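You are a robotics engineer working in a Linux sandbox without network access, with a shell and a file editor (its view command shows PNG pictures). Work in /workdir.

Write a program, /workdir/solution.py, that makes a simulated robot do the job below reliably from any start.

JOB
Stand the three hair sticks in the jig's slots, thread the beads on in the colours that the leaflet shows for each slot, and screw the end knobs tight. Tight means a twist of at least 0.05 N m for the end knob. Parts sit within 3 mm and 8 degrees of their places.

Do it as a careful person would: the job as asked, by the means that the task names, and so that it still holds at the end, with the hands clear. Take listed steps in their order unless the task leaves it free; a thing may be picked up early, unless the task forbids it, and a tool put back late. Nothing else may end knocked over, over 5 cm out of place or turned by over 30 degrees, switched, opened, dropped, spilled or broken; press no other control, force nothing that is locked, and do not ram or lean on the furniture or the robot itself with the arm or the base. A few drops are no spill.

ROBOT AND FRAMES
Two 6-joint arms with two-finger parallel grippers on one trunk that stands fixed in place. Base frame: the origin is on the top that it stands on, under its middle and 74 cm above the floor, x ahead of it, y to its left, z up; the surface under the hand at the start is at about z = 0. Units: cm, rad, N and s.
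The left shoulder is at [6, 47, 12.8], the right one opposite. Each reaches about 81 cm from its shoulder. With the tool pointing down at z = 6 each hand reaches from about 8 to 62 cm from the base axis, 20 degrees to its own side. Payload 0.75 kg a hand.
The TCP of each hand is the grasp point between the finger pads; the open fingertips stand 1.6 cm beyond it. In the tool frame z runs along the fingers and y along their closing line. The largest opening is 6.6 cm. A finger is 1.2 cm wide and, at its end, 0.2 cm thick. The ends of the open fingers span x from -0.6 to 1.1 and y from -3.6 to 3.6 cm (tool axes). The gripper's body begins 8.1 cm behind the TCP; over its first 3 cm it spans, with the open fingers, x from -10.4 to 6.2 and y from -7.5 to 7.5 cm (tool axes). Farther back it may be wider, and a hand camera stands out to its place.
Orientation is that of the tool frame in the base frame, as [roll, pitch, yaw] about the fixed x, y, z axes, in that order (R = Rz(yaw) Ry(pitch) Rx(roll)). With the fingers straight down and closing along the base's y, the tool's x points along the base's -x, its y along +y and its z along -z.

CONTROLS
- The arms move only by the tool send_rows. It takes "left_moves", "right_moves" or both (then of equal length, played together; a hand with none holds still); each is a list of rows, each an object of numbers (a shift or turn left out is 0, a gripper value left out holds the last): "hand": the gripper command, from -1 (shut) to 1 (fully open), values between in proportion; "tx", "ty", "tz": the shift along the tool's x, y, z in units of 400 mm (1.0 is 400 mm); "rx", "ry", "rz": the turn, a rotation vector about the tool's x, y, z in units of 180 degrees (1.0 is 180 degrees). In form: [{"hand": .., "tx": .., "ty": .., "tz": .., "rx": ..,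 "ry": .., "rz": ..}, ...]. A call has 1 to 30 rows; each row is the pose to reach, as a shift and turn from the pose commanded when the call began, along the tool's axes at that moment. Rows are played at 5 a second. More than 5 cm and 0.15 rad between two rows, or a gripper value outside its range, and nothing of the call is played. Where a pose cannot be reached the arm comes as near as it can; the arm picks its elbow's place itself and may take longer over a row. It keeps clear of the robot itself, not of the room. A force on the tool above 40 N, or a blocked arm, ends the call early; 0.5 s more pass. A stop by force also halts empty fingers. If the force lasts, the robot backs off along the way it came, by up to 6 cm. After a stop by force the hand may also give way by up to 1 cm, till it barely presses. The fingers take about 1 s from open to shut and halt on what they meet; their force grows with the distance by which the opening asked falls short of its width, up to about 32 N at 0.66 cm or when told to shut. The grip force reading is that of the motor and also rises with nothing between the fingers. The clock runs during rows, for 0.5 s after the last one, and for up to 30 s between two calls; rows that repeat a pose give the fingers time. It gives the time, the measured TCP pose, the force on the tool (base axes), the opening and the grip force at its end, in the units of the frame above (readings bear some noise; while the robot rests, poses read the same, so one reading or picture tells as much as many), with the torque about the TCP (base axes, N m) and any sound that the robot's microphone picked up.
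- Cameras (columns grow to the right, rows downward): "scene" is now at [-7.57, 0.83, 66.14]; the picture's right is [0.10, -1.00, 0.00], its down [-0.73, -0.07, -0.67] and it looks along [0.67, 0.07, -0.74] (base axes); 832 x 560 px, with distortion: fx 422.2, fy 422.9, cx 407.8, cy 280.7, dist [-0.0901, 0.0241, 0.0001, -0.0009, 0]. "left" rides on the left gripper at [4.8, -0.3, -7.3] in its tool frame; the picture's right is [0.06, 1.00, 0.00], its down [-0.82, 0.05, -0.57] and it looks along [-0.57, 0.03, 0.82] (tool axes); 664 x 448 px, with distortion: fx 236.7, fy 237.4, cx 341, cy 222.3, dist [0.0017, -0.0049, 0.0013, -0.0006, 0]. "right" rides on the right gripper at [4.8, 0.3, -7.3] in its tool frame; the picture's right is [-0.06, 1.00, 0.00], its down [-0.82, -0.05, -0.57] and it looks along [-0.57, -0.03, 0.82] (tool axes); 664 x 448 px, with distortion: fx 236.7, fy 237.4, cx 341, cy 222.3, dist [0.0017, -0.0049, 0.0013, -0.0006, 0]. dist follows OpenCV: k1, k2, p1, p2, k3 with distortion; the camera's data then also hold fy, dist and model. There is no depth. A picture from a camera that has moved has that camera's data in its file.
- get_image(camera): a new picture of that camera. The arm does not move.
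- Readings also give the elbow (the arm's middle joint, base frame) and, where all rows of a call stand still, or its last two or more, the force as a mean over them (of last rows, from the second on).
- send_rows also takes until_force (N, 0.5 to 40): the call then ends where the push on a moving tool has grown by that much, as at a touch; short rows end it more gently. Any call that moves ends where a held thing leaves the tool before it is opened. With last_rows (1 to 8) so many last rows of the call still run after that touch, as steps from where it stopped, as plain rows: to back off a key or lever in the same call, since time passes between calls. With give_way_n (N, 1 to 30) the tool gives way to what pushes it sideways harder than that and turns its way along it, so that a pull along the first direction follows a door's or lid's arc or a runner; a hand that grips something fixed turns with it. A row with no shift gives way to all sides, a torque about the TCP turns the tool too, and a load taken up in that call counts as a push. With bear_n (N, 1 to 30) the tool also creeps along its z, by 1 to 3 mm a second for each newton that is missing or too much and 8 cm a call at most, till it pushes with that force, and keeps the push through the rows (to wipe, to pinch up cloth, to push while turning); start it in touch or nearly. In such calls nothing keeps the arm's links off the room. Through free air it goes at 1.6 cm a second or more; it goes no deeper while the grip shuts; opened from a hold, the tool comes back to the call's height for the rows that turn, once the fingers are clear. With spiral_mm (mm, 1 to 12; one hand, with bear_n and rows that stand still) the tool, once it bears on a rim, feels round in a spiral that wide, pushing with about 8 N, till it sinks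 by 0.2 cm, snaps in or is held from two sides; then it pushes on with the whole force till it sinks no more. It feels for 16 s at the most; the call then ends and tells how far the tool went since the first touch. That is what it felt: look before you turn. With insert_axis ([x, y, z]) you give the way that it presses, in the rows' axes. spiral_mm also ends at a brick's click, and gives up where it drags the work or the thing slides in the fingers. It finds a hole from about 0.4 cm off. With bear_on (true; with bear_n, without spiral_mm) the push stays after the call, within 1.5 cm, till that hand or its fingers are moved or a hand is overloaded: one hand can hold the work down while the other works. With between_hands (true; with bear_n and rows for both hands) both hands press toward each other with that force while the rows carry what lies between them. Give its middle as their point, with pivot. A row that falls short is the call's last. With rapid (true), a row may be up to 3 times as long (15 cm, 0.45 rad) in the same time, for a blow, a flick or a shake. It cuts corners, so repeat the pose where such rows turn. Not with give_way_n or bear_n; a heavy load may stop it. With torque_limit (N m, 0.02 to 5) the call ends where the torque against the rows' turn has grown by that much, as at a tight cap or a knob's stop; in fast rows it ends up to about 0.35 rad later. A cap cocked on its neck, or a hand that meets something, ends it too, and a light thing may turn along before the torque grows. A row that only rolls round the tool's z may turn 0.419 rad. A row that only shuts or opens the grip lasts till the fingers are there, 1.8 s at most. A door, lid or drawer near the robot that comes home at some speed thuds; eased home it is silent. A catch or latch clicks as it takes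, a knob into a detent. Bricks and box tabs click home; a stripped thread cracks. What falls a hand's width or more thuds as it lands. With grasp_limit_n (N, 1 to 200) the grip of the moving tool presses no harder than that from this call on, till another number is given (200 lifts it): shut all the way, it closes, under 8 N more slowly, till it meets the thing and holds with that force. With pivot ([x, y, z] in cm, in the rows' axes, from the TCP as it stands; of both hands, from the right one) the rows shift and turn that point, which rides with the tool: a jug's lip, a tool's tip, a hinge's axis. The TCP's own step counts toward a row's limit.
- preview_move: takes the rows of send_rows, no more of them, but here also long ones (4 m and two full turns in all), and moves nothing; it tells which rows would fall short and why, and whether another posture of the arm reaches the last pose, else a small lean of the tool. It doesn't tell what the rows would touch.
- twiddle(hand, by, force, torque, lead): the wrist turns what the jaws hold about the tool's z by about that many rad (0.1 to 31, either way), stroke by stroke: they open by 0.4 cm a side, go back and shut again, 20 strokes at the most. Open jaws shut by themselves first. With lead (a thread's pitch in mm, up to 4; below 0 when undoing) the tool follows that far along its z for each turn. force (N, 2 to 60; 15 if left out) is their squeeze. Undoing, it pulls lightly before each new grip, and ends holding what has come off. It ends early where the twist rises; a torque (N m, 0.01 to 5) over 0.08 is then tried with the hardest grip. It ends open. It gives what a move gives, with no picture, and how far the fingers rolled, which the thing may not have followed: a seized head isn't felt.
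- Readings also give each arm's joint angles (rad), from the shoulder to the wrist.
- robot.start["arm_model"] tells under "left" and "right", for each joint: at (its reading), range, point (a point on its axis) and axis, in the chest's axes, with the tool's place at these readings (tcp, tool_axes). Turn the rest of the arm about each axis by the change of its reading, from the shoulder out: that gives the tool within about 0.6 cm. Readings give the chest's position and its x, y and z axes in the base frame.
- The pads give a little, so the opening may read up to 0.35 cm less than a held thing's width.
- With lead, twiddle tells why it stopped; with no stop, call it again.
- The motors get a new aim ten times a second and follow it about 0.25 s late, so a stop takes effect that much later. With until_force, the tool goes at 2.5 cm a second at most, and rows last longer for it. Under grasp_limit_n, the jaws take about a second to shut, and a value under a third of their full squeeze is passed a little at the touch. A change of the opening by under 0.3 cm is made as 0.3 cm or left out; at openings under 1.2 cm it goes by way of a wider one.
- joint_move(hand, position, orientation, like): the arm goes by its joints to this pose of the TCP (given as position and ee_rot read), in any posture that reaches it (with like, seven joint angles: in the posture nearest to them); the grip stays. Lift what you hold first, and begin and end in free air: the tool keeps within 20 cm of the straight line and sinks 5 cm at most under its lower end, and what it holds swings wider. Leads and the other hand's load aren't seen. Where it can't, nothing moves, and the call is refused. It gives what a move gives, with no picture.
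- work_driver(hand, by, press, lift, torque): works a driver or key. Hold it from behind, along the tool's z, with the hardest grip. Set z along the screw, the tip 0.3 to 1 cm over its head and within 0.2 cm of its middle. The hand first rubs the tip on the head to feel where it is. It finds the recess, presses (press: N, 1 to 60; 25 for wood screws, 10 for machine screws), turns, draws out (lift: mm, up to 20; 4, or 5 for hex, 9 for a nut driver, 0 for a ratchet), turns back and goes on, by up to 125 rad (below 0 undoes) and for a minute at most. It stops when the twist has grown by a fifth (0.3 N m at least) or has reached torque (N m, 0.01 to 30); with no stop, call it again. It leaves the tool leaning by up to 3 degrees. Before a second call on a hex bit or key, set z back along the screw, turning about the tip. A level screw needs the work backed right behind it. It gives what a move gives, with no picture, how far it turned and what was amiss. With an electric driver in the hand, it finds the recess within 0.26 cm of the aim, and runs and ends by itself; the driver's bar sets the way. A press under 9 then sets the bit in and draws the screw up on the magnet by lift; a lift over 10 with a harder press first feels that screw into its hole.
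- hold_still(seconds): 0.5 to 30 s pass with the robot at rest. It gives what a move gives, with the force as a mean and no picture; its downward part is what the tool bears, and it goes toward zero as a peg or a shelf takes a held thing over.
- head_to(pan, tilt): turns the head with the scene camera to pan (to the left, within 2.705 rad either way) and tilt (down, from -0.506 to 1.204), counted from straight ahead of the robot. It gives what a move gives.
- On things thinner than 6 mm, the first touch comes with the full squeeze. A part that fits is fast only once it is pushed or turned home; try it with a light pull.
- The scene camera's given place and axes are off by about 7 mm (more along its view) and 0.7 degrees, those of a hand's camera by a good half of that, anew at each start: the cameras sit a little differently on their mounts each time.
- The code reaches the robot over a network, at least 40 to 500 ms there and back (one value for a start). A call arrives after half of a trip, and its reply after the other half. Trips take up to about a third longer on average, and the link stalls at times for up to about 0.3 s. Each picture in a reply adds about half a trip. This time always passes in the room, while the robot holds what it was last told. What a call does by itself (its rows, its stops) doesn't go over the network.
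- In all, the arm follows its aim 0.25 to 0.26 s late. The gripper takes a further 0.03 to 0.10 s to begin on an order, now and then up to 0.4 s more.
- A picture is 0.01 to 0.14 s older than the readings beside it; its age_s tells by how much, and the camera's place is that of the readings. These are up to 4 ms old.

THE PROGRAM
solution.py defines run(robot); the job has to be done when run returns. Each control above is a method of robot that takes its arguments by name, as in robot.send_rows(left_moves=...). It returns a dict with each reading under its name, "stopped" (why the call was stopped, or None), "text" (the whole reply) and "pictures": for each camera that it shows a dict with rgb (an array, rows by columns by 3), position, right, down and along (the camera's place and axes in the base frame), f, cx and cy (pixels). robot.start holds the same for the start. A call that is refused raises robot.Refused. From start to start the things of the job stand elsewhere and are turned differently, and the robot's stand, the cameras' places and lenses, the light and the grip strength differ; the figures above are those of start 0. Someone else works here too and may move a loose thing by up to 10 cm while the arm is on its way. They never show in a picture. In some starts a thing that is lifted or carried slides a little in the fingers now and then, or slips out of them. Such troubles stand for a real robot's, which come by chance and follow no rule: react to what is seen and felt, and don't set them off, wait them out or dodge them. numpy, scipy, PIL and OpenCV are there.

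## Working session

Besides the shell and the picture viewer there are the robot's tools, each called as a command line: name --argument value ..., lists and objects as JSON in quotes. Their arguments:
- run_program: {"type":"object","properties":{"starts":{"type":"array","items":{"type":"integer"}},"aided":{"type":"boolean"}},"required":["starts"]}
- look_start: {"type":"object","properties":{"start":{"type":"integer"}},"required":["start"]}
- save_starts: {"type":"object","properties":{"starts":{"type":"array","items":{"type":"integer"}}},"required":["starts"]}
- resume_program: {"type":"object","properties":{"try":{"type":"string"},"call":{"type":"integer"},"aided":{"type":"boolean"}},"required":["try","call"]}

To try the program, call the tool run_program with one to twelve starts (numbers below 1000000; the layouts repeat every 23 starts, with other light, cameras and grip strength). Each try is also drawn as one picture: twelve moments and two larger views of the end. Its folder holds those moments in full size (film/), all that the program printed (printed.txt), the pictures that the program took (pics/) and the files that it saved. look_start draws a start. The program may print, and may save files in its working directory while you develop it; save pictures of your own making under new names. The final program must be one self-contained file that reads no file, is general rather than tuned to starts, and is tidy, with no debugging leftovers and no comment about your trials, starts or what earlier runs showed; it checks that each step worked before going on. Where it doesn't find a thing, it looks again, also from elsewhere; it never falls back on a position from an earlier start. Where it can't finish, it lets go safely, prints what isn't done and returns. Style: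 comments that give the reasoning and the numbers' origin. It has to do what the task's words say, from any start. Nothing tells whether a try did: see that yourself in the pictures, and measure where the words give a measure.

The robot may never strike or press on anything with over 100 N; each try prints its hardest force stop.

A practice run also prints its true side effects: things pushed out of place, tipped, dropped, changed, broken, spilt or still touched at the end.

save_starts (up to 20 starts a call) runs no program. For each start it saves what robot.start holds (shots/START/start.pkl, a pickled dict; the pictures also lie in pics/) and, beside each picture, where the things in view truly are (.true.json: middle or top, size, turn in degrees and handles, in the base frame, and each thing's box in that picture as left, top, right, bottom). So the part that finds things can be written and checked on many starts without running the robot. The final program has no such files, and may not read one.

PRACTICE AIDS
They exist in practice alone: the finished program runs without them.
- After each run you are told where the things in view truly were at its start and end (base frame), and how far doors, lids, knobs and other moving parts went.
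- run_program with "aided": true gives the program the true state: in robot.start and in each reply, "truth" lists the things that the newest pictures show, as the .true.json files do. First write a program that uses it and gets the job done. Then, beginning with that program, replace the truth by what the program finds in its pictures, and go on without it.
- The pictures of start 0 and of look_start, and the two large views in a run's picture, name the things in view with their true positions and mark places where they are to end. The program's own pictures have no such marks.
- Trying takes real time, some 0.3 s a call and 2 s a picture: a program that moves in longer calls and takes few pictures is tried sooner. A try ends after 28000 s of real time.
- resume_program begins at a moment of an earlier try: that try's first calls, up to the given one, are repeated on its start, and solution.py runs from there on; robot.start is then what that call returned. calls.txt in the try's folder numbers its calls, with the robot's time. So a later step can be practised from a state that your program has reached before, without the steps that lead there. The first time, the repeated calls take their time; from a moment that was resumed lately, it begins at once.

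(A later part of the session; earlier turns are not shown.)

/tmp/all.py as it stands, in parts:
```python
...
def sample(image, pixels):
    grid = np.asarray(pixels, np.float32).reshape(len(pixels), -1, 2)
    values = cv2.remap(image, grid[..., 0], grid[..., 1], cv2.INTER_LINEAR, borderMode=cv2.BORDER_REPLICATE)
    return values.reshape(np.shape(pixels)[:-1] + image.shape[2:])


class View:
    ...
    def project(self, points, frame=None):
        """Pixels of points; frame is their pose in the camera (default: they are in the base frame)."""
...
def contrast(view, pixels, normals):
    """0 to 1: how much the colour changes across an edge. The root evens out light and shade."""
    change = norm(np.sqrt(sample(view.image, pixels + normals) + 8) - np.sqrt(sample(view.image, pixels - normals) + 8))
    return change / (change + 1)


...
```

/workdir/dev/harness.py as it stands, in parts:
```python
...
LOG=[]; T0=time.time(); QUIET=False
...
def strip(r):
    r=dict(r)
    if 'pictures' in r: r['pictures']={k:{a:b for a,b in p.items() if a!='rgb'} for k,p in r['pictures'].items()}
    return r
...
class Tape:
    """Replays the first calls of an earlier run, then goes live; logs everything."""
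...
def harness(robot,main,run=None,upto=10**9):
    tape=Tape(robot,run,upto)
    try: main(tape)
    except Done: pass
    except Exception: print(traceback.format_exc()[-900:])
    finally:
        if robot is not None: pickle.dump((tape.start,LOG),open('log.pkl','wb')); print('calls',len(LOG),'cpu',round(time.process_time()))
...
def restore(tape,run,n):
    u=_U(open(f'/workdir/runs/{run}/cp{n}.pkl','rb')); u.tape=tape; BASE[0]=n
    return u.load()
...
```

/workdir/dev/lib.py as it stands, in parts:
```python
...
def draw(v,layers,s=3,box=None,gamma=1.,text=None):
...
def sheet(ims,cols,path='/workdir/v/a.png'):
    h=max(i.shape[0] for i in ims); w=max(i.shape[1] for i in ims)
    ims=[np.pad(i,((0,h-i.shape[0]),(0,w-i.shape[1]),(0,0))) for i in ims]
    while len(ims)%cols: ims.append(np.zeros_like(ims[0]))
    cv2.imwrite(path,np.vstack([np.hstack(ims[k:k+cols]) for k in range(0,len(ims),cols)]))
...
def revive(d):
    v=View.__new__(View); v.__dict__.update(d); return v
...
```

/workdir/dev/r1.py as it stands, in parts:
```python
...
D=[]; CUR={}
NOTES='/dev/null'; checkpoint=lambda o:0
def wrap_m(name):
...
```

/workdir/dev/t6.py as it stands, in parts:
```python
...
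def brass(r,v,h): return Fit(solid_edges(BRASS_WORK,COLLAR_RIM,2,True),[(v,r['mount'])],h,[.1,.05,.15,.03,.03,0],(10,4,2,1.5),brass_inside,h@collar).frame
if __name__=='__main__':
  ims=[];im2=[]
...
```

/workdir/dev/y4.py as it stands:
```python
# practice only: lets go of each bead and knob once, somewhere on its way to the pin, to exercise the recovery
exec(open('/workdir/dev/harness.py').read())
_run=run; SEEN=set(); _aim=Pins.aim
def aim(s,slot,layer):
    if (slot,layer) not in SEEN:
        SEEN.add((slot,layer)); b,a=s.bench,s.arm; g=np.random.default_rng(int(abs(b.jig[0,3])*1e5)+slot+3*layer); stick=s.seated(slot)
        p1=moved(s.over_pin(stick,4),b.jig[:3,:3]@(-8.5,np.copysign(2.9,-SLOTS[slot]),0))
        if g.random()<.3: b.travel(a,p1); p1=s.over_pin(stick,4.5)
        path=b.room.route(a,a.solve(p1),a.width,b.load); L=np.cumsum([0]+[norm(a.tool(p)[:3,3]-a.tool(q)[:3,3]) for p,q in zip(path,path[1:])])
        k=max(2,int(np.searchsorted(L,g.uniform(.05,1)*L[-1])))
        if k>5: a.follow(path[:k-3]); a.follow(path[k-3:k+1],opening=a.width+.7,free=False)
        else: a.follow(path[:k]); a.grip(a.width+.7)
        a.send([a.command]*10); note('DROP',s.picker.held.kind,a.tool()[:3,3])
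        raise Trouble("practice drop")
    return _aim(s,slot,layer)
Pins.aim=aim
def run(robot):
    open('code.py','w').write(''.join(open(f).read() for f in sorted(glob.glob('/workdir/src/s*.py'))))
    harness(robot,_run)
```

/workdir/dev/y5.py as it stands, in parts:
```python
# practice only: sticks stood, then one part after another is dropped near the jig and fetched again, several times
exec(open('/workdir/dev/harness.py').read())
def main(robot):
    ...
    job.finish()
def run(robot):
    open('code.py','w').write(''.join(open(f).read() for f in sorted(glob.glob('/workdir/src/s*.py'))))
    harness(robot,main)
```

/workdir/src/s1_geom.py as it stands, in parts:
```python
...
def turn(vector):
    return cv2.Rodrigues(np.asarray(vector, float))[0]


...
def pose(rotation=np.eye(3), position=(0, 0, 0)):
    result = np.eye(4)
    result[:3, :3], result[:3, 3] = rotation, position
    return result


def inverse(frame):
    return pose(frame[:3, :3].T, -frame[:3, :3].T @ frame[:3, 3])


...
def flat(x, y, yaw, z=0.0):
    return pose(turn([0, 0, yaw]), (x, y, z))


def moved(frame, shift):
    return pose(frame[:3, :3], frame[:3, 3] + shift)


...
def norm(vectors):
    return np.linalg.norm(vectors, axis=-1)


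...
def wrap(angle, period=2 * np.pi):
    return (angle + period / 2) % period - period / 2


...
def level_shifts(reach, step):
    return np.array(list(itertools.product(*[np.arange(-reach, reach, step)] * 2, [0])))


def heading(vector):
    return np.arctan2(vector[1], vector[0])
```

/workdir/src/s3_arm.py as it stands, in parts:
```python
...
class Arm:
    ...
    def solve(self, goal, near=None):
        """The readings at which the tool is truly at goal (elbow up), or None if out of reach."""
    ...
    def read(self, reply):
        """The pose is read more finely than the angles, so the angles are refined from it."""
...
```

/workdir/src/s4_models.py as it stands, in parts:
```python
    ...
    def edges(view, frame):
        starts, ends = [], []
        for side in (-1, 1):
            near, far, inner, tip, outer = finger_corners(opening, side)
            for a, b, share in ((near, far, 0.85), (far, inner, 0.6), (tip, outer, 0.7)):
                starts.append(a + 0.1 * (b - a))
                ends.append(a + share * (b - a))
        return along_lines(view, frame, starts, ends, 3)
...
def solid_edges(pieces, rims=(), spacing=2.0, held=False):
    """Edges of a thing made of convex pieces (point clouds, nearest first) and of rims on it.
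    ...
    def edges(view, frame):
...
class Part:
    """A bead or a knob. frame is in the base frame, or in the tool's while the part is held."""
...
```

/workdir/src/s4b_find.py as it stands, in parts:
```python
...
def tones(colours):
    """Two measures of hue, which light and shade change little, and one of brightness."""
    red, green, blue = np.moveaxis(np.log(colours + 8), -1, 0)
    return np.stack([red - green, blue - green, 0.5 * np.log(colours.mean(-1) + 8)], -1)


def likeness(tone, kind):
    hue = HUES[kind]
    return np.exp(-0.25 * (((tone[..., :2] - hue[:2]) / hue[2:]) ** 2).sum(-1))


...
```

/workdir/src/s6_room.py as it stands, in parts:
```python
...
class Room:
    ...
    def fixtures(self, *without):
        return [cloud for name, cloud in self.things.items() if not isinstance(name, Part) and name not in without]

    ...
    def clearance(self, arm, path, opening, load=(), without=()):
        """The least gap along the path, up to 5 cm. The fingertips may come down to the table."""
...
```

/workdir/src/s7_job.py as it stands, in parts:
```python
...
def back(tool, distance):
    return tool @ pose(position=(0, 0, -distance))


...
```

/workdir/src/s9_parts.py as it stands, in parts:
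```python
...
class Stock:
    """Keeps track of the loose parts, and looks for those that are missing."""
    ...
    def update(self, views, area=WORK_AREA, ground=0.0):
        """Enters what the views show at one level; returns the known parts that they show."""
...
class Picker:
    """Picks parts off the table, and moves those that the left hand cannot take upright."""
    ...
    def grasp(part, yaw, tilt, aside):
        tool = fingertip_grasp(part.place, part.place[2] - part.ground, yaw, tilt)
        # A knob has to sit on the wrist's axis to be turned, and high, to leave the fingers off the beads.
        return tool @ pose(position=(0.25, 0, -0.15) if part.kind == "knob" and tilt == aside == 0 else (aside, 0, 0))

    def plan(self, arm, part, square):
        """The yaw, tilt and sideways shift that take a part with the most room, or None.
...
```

View /workdir/v/a.png

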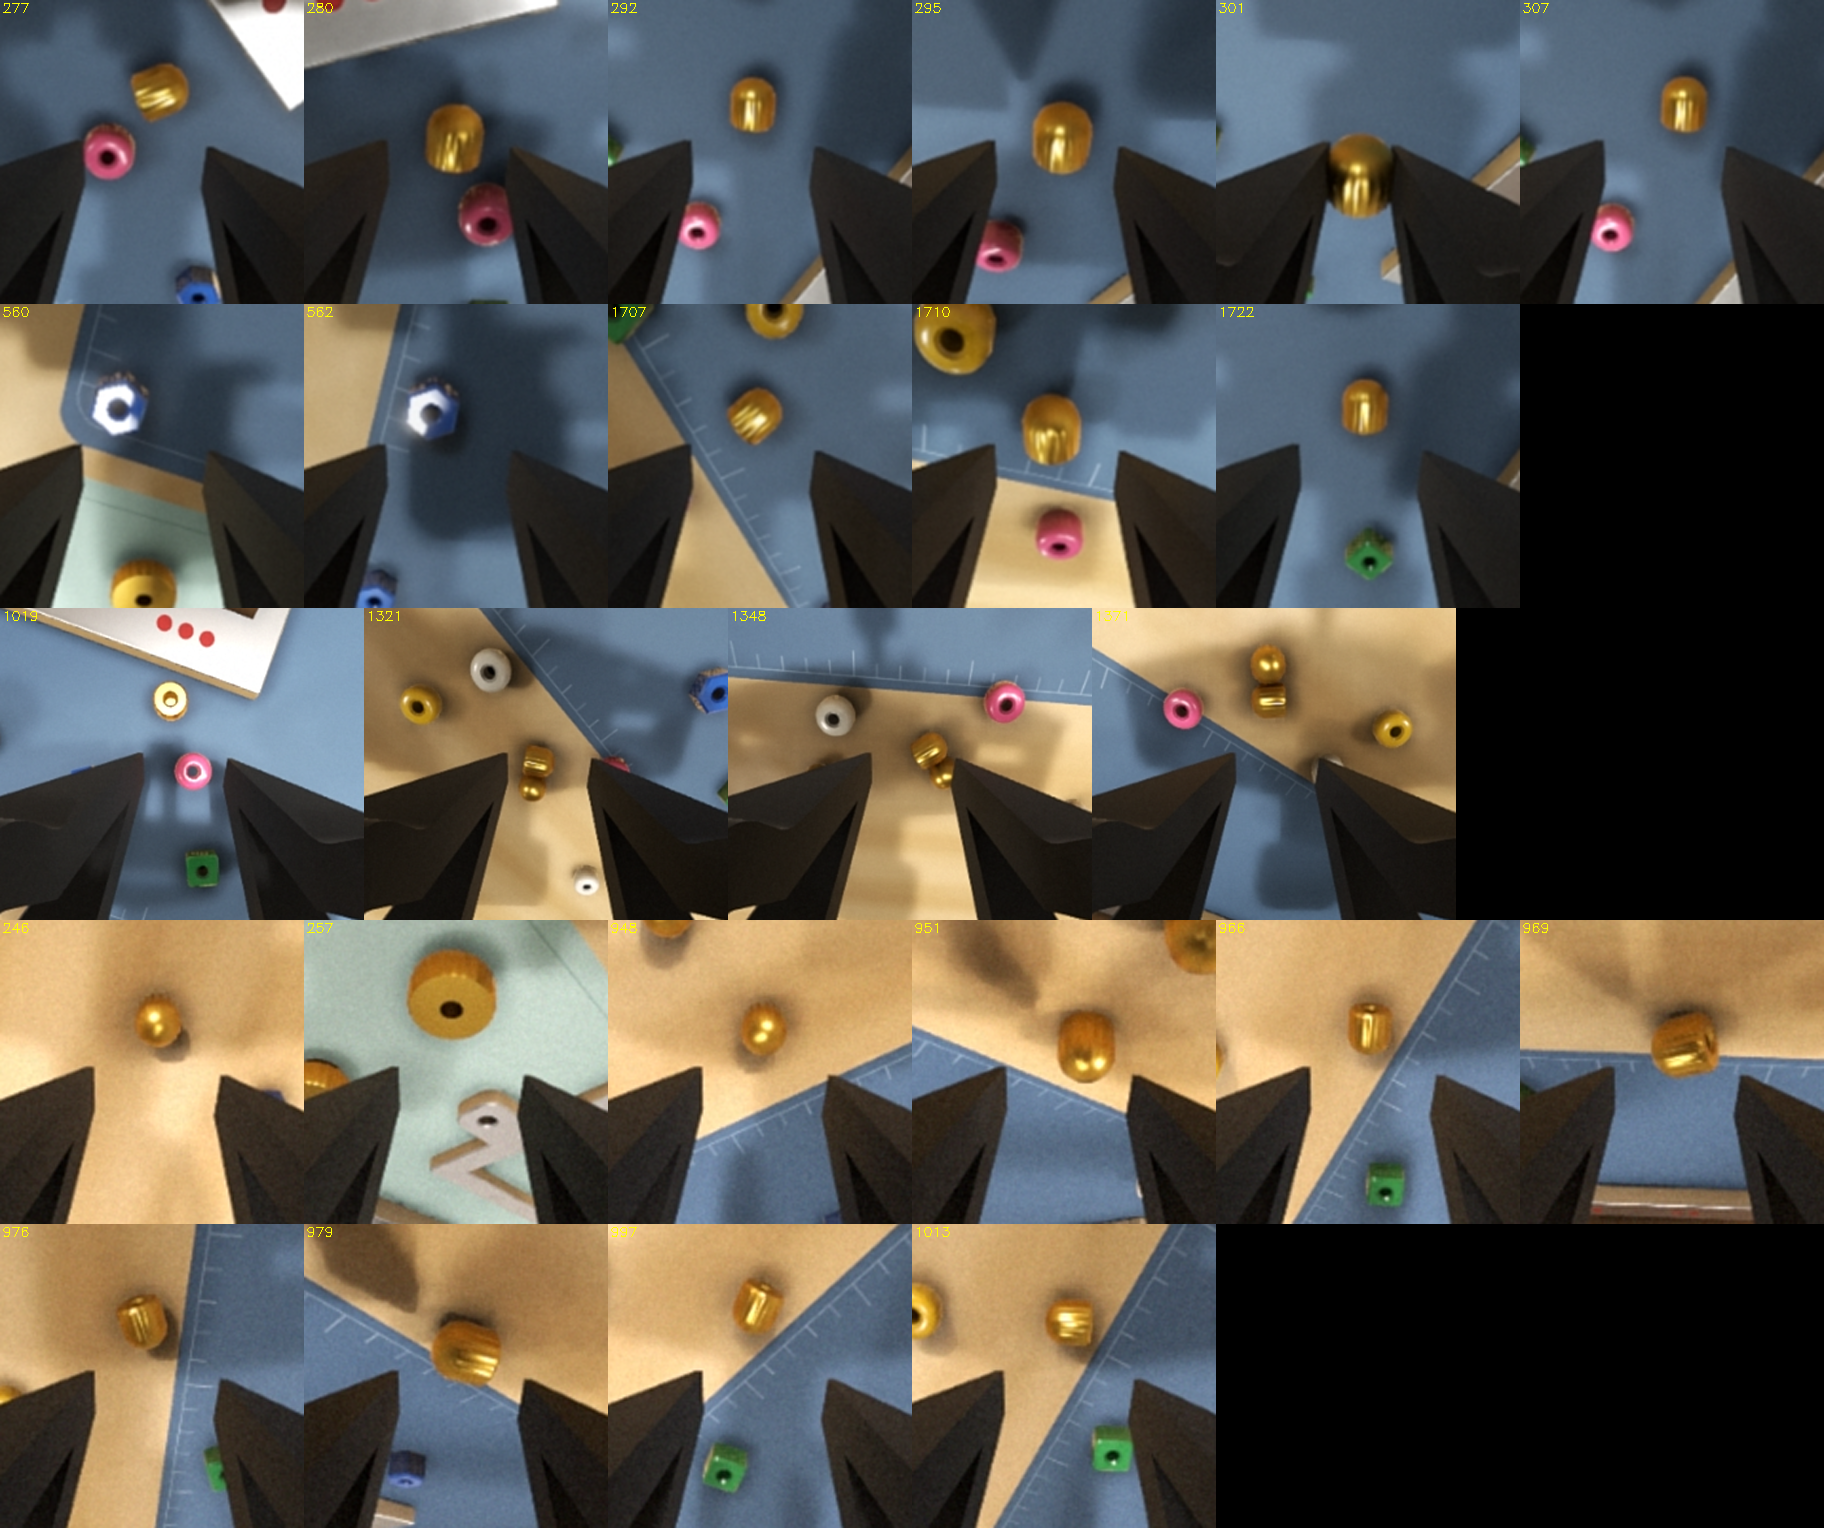

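```bash
cd /workdir; nproc; mkdir -p idv; cat > dev/z2.py <<'EOF'
# replays a run with its own code and keeps what approach saw
import sys; RUN=sys.argv[1]
exec(open('/workdir/dev/harness.py').read())
_note=note; exec(open(f'/workdir/runs/{RUN}/code.py').read()); note=lambda *a:None; checkpoint=lambda *a:0
OUT=[]; _up=Stock.update; _id=Stock.identify; _ap=Picker.approach; CUR={}
def ap(s,arm,part,way):
    CUR.update(kind=part.kind,frame=part.frame.copy(),ground=getattr(part,'ground',0.),fix=[c.astype('f4') for c in s.room.fixtures()]); return _ap(s,arm,part,way)
def idn(s,view,part):
    d=dict(CUR,n=len(LOG),run=RUN,view=dict(view.__dict__,image=view.image.astype('f2')),kind2=part.kind,frame2=part.frame.copy(),score2=part.score,truth=LOG[-1][2].get('truth'))
    r=_id(s,view,part); d['old']=(r,part.kind,part.frame.copy()); OUT.append(d); return r
Picker.approach=ap; Stock.identify=idn
NOTES='/dev/null'
src=open('/workdir/dev/'+sys.argv[2]).read().split('\n',2)[2] if sys.argv[2]!='-' else 'main=run'
src=src[:src.index('def run(')] if 'def run(' in src else src
main=run; exec(src)
harness(None,main,RUN)
pickle.dump(OUT,open(f'/workdir/idv/{RUN}.pkl','wb')); print(RUN,len(OUT),len(LOG))
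EOF
(for r in 030_start2 030_start3 030_start5 030_start10; do echo $r y5.py; done; for r in 029_start1 029_start4 029_start6 029_start11; do echo $r y4.py; done; for r in 027_start5 027_start6 027_start7 027_start10 027_start11 023_start2 023_start3 023_start8 023_start9; do echo $r -; done) | OMP_NUM_THREADS=1 timeout 570 xargs -P $(nproc) -L1 python dev/z2.py 2>&1 | tail -30
```

```text
2
1083 knob no knob part could be taken
1234 yellow no yellow part could be taken
1387 knob no knob part could be taken
030_start2 74 1389
851 pink no pink part could be taken
1174 white there is no free spot to set the part down
1268 yellow there is no free spot to set the part down
030_start5 79 1376
526 knob no knob part could be taken
627 blue no blue part could be taken
875 knob no knob part could be taken
1208 knob no knob part could be taken
1572 white no white part could be taken
1949 knob no knob part could be taken
030_start10 108 1952
While trying to thread bead 1 in slot 1: practice drop.
While trying to thread bead 1 in slot 2: practice drop.
While trying to thread bead 1 in slot 3: practice drop.
While trying to thread bead 2 in slot 1: practice drop.
While trying to thread bead 2 in slot 2: practice drop.
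While trying to thread bead 2 in slot 3: practice drop.
While trying to thread bead 3 in slot 1: practice drop.
While trying to thread bead 3 in slot 1: no pink part could be taken.
While trying to thread bead 3 in slot 1: no pink part could be taken.
While trying to thread bead 3 in slot 1: no pink part could be taken.
While trying to thread bead 3 in slot 1: no pink part could be taken.
While trying to thread bead 3 in slot 1: no pink part could be taken.
While trying to thread bead 3 in slot 1: no pink part could be taken.
Not done: thread bead 3 in slot 1; thread bead 3 in slot 2; thread bead 3 in slot 3; thread bead 4 in slot 1; thread bead 4 in slot 2; thread bead 4 in slot 3; screw the knob tight in slot 1; screw the knob tight in slot 2; screw the knob tight in slot 3; set the stick in slot 1 upright; set the stick in slot 2 upright; set the stick in slot 3 upright
029_start1 14 888
```

```bash
cd /workdir; pkill -f dev/z2.py; ls idv; (for r in 030_start3; do echo $r y5.py; done; for r in 029_start6 029_start11; do echo $r y4.py; done; for r in 027_start5 027_start6 027_start7 027_start10 027_start11 023_start3 023_start9; do echo $r -; done) > /tmp/list; OMP_NUM_THREADS=1 nohup xargs -a /tmp/list -P 1 -L1 timeout 700 python dev/z2.py > /tmp/z2.log 2>&1 &
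cat > dev/z3.py <<'EOF'
exec(open('/workdir/dev/harness.py').read())
QUIET=None; note=lambda *a:None
def cases(pat='*'):
    for f in sorted(glob.glob(f'/workdir/idv/{pat}.pkl')):
        for d in pickle.load(open(f,'rb')):
            d['view']['image']=d['view']['image'].astype('f4'); d['v']=revive(d['view']); yield d
def tile(d,frames,text,s=2.2):
    v=d['v']; c=v.project(d['frame'][:3,3]); 
    L=[Part(k,f).edges()(v,inverse(v.camera)@f)[1][::2] for k,f in frames]
    im=draw(v,L,s,(c[0]-32,c[1]-32,c[0]+32,c[1]+32))
    for k,t in enumerate(text): cv2.putText(im,t,(1,10+120*k),0,.38,(0,255,255),1)
    return im
if __name__=='__main__':
    ims=[tile(d,[],['%s %s'%(d['n'],d['kind'][:2]),d['old'][1][:2]+' %d'%d['old'][0]]) for d in cases('030_start10')]
    sheet(ims,13)
EOF
python dev/z3.py
```

```text
029_start1.pkl
030_start10.pkl
030_start2.pkl
030_start3.pkl
030_start5.pkl
```

View /workdir/v/a.png

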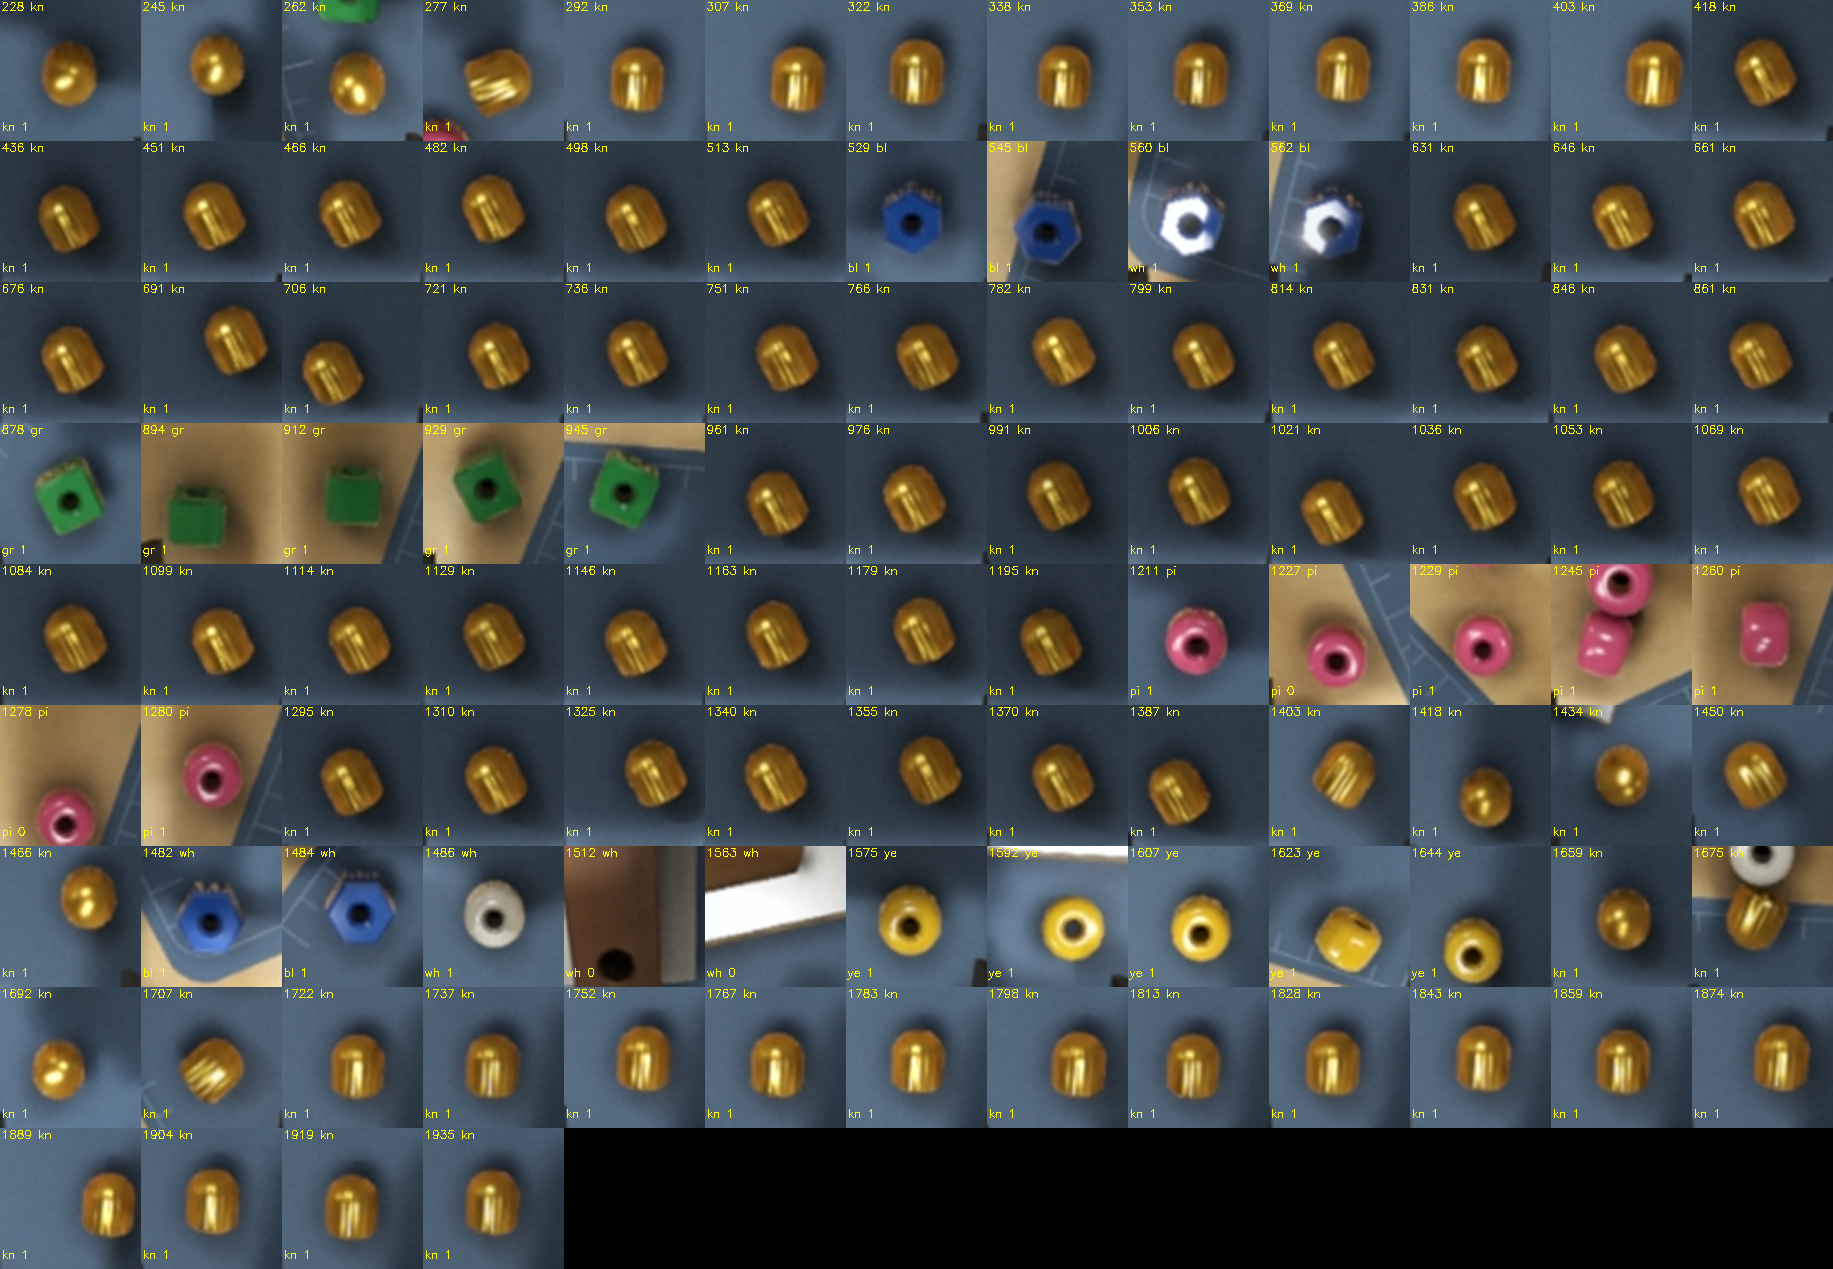

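```bash
cd /workdir; cat > dev/z4.py <<'EOF'
exec(open('/workdir/dev/z3.py').read().split("if __name__")[0])
def stances(kind, spot, ground):
    _, width, sides = SHAPES[kind]
    on_side = pose(np.array([[0, 0, 1], [1, 0, 0], [0, 1, 0]]))
    standing = [flat(*spot, yaw, ground + BEAD / 2) for yaw in np.radians(range(0, 360 // (sides or 18), 20))]
    lying = [flat(*spot, yaw, ground + width / 2) @ on_side for yaw in np.radians(range(0, 360 if kind == "knob" else 180, 20))]
    return standing + lying + [flat(*spot, 0, ground + 0.9) @ pose(turn([np.pi, 0, 0]))] * (kind == "knob")
def kind_map(view,kind):
    glare=np.clip((view.image.mean(2)-200)/30,0,1)
    return np.float32(np.maximum(likeness(tones(view.image),kind),0.5*glare))
def colour_of(view,hue,part,moves=0):
    middle=view.project(part.place)
    _,pixels,_=solid_edges([part.outline],spacing=4)(view,inverse(view.camera)@part.frame)
    return sample(hue,(middle+0.68*(pixels-middle))[None]+moves).mean(1)
def match(view,hue,part,shifts):
    _,pixels,normals=part.edges()(view,inverse(view.camera)@part.frame)
    if len(pixels)<12: return 0,part
    moves=(view.project(part.place+shifts)-view.project(part.place))[:,None]
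    score=(contrast(view,pixels[::2]+moves,normals[::2])**2).mean(1)*(0.15+colour_of(view,hue,part,moves))*np.exp(-0.1*norm(shifts)**2)
    return score.max(),Part(part.kind,moved(part.frame,shifts[score.argmax()]))
def ident(view,place,ground,listed):
    hues={k:kind_map(view,k) for k in SHAPES}; out=[]
    first={k:match(view,hues[k],Part(k,stances(k,place[:2],ground)[0]),level_shifts(1.4,.05)) for k in SHAPES}
    top=max(s for s,_ in first.values())
    for k,(s,p) in first.items():
        if s<0.5*top: continue
        trials=sorted((match(view,hues[k],Part(k,f),level_shifts(.4,.04)) for f in stances(k,p.place[:2],ground)),key=lambda t:-t[0])
        for s2,t in trials[:4]+[x for x in trials[4:] if abs(x[1].frame[2,2])>.5]:
            spin = 0.15 if t.sides or abs(t.frame[2,2])<.5 else 0
            fit=Fit(t.edges(),[(view,view.camera)],t.frame,[.1,.1,.08,0,0,spin],(3,2,1.5),pivot=pose(position=t.place))
            t.frame=fit.frame; c=colour_of(view,hues[k],t)[0] if fit.count else 0
            out.append((fit.support+0.25*c+0.04*(t.frame[2,2]>.5)+.03*(k==listed),fit.support,c,t))
    return sorted(out,key=lambda o:-o[0])
def st(p): return p.kind[:2]+'DLU'[int(round(p.frame[2,2]))+1]
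if __name__=='__main__':
    R=[]; last=None
    for d in cases(sys.argv[1]):
        if d['run']=='030_start10' and d['kind']=='knob' and (300<d['n']<1400 or d['n']>1730) and d['n']%7: continue
        t=time.time(); o=ident(d['v'],d['frame'][:3,3],d['ground'],d['kind']); t=time.time()-t
        b=o[0]; sec=next((x for x in o if st(x[3])!=st(b[3])),b)
        R.append(tile(d,[(b[3].kind,b[3].frame)],['%s %s %s'%(d['run'][9:],d['n'],d['kind'][:2]),'%s %.2f %.1f %s %.2f'%(st(b[3]),b[1],b[2],st(sec[3]),b[0]-sec[0])]))
        R[-1]=(b[1]<.8 or b[0]-sec[0]<.12 or b[3].kind!=d['kind'] or b[3].frame[2,2]<-.5,R[-1])
    print(len(R),sum(r[0] for r in R),t)
    sheet([r[1] for r in R if r[0]][:117],13)
EOF
time python dev/z4.py '030*'; cat /tmp/z2.log | grep -v While
```

```text
261 85 0.23621249198913574
real	1m11.266s
user	1m5.697s
sys	0m4.197s
```

View /workdir/v/a.png

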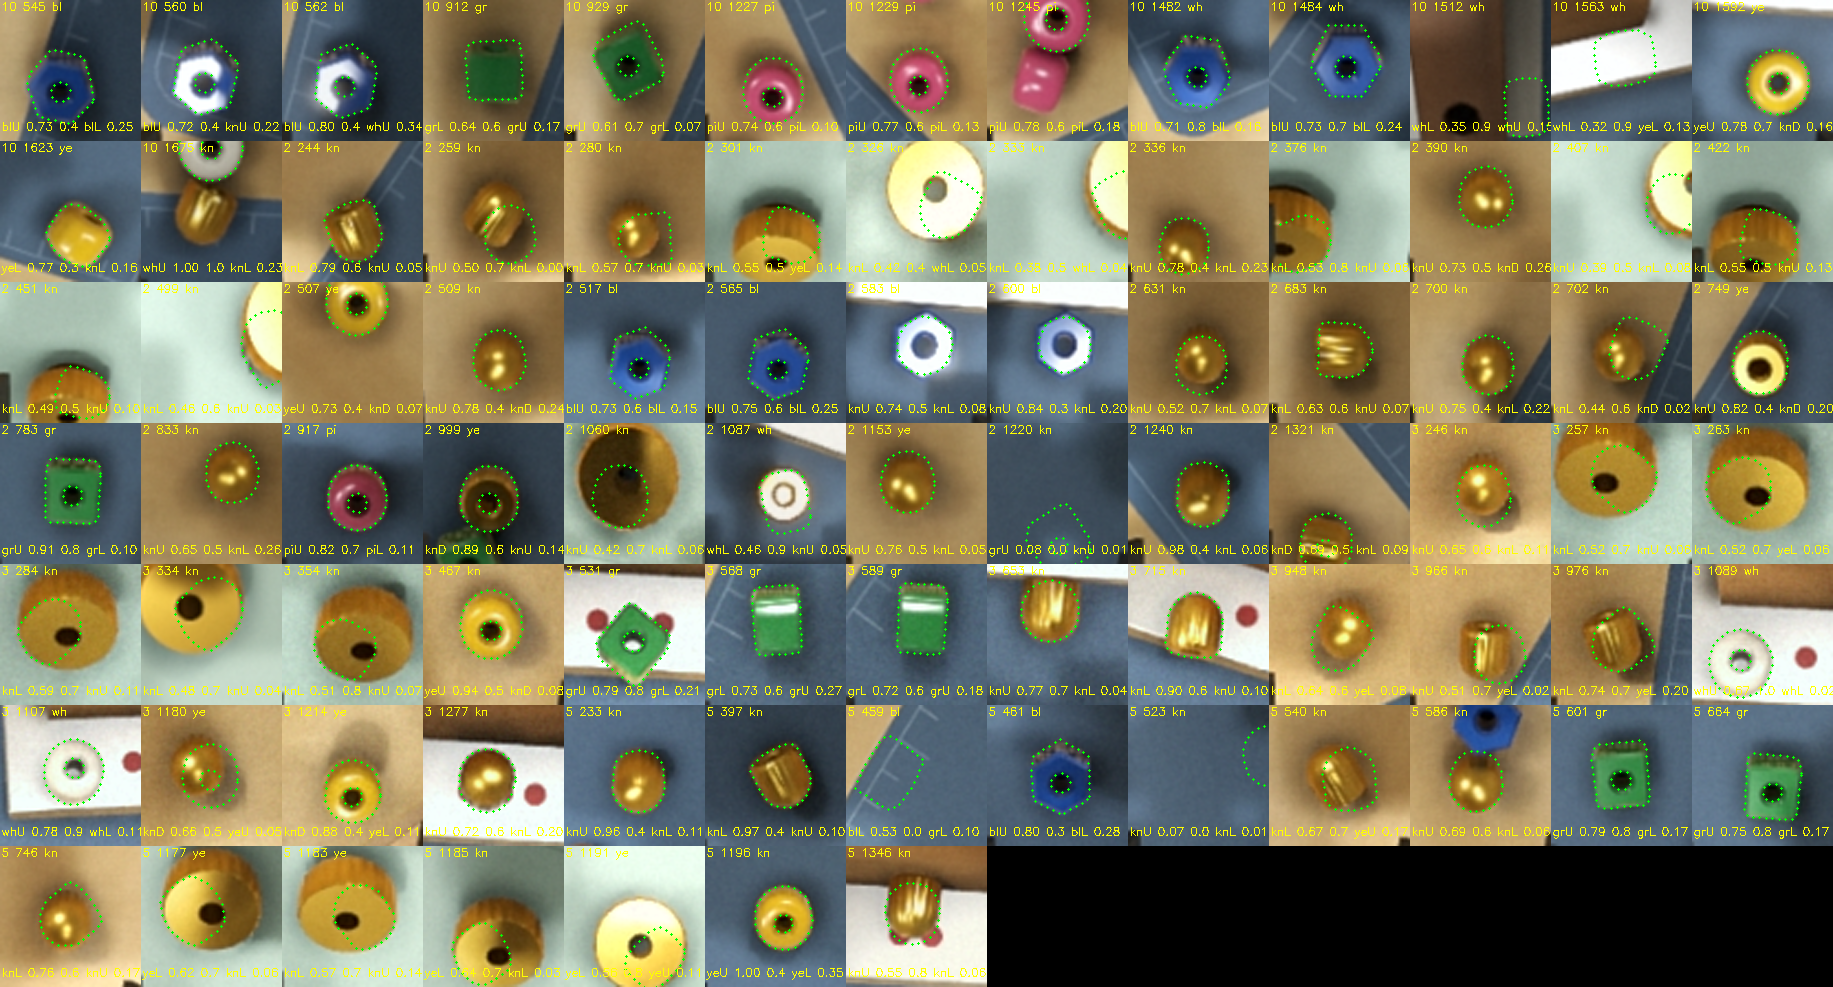

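```bash
cd /workdir; cat /tmp/z2.log | grep -v While; cat > dev/z1.py <<'EOF'
exec(open('/workdir/dev/harness.py').read())
QUIET=None
job=restore(Tape(None,'030_start2'),'030_start2',1009)
b=job.bench; print(b.jig[:2,3],heading(b.jig[:,0]),b.leaflet[:3,3])
print([(p.kind,p.place.round(1).tolist(),round(float(p.score),2),len(b.room.things[p])>0) for p in job.stock.parts if norm(p.place[:2]-(32,11))<9])
part=Part('knob',flat(31.8,11,0,.6))
print(job.picker.plan(b.left,part,False))
for yaw in np.radians(range(-180,180,30)):
    g=[]
    for t in TILTS:
        path=[b.left.solve(back(Picker.grasp(part,wrap(yaw),t,0),d)) for d in (0,3,6)]
        if any(q is None for q in path): g.append('   x   '); continue
        c={n:b.room.clearance(b.left,path,2.6,without=[m for m in b.room.things if m is not n and m!='leaflet']) for n in b.room.things if len(b.room.things[n])}
        n=min(c,key=c.get); g.append('%4.1f%3s'%(c[n],n.kind[:2] if isinstance(n,Part) else str(n).strip("('")[:2]))
    print(round(np.degrees(yaw)),*g)
EOF
python dev/z1.py
```

```text
[37.35 17.18] -0.00966770386918781 [53.79 16.48  0.75]
[('white', [33.5, 8.3, 1.9], 0.31, True), ('pink', [38.8, 13.8, 6.2], 0.69, True), ('blue', [27.3, 13.3, 0.6], 1.0, True), ('green', [25.3, 7.3, 0.6], 1.0, True), ('blue', [28.6, 14.2, 0.6], 0.73, True), ('pink', [29.3, 9.3, 0.6], 1.0, True)]
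None
-180  0.0 st -0.2 st  0.0 st -1.4 st  0.0 pi -1.3 st  0.0 pi -0.8 st  0.0 pi
-150  0.0 pl -0.0 st  0.0 pl -0.8 st  0.0 pl -1.7 st  0.0 pl -1.8 st  0.0 wh
-120  0.0 pl  0.0 pl  0.0 pl -0.7 st  0.0 pl -2.1 st  0.0 pl -3.0 st  0.0 pl
-90  0.0 pl  0.0 pl  0.0 pl  0.0 pl  0.0 pl  0.0 pl  0.0 pl -0.2 st  0.0 pl
-60  0.0 pl  0.0 pl  0.0 pl  0.0 pl  0.0 pl    x     0.0 pl    x       x   
-30  0.0 pl  0.0 pl -0.0 st  0.0 pl -0.5 st  0.0 st -1.0 st    x       x   
0  0.0 st  0.0 st -0.6 st  0.0 st -1.5 st  0.0 st -1.2 st  0.0 pi -0.8 st
30  0.0 pl  0.0 pl -0.2 st  0.0 pl -0.9 st  0.0 pl -1.8 st  0.0 wh -1.7 st
60  0.0 pl  0.0 pl  0.0 pl  0.0 pl -1.1 st  0.0 pl -2.3 st  0.0 pl -3.6 st
90  0.0 pl  0.0 pl  0.0 pl  0.0 pl  0.0 pl  0.0 pl  0.0 pl  0.0 pl -0.4 st
120    x       x       x       x       x       x       x       x       x   
150  0.0 pl  0.0 pl  0.0 pl -0.5 st  0.0 pl -0.8 st  0.0 pi -1.7 st    x   
```

```bash
cd /workdir; python - <<'EOF'
s=open('dev/z4.py').read()
s=s.replace('''def ident(view,place,ground,listed):
    hues={k:kind_map(view,k) for k in SHAPES}; out=[]
''','''def ident(view0,place,ground,listed):
    hues={k:kind_map(view0,k) for k in SHAPES}; out=[]
    sat=copy.copy(view0); T=tones(view0.image); sat.image=np.float32(T*[20,70,25])
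    V={k:sat if k in LOOKALIKE else view0 for k in SHAPES}
    deep=np.clip(-T[...,1]/.5-1,0,1)*np.clip(T[...,0]/.1-1.5,0,1)
    hues['knob']=np.float32(np.maximum(hues['knob'],deep))
''').replace("match(view,hues[k]","match(V[k],hues[k]").replace("[(view,view.camera)]","[(V[k],view0.camera)]").replace("colour_of(view,hues[k],t)","colour_of(view0,hues[k],t)")
s=s.replace("score=(contrast(view,pixels[::2]+moves,normals[::2])**2).mean(1)*","change=norm(sample(view.image,pixels[::2]+moves+normals[::2])-sample(view.image,pixels[::2]+moves-normals[::2]))\n    score=(change/(change+25)).mean(1)*")
open('dev/z4.py','w').write(s)
EOF
python dev/z4.py '030*'
```

```text
261 203 0.25060558319091797
```

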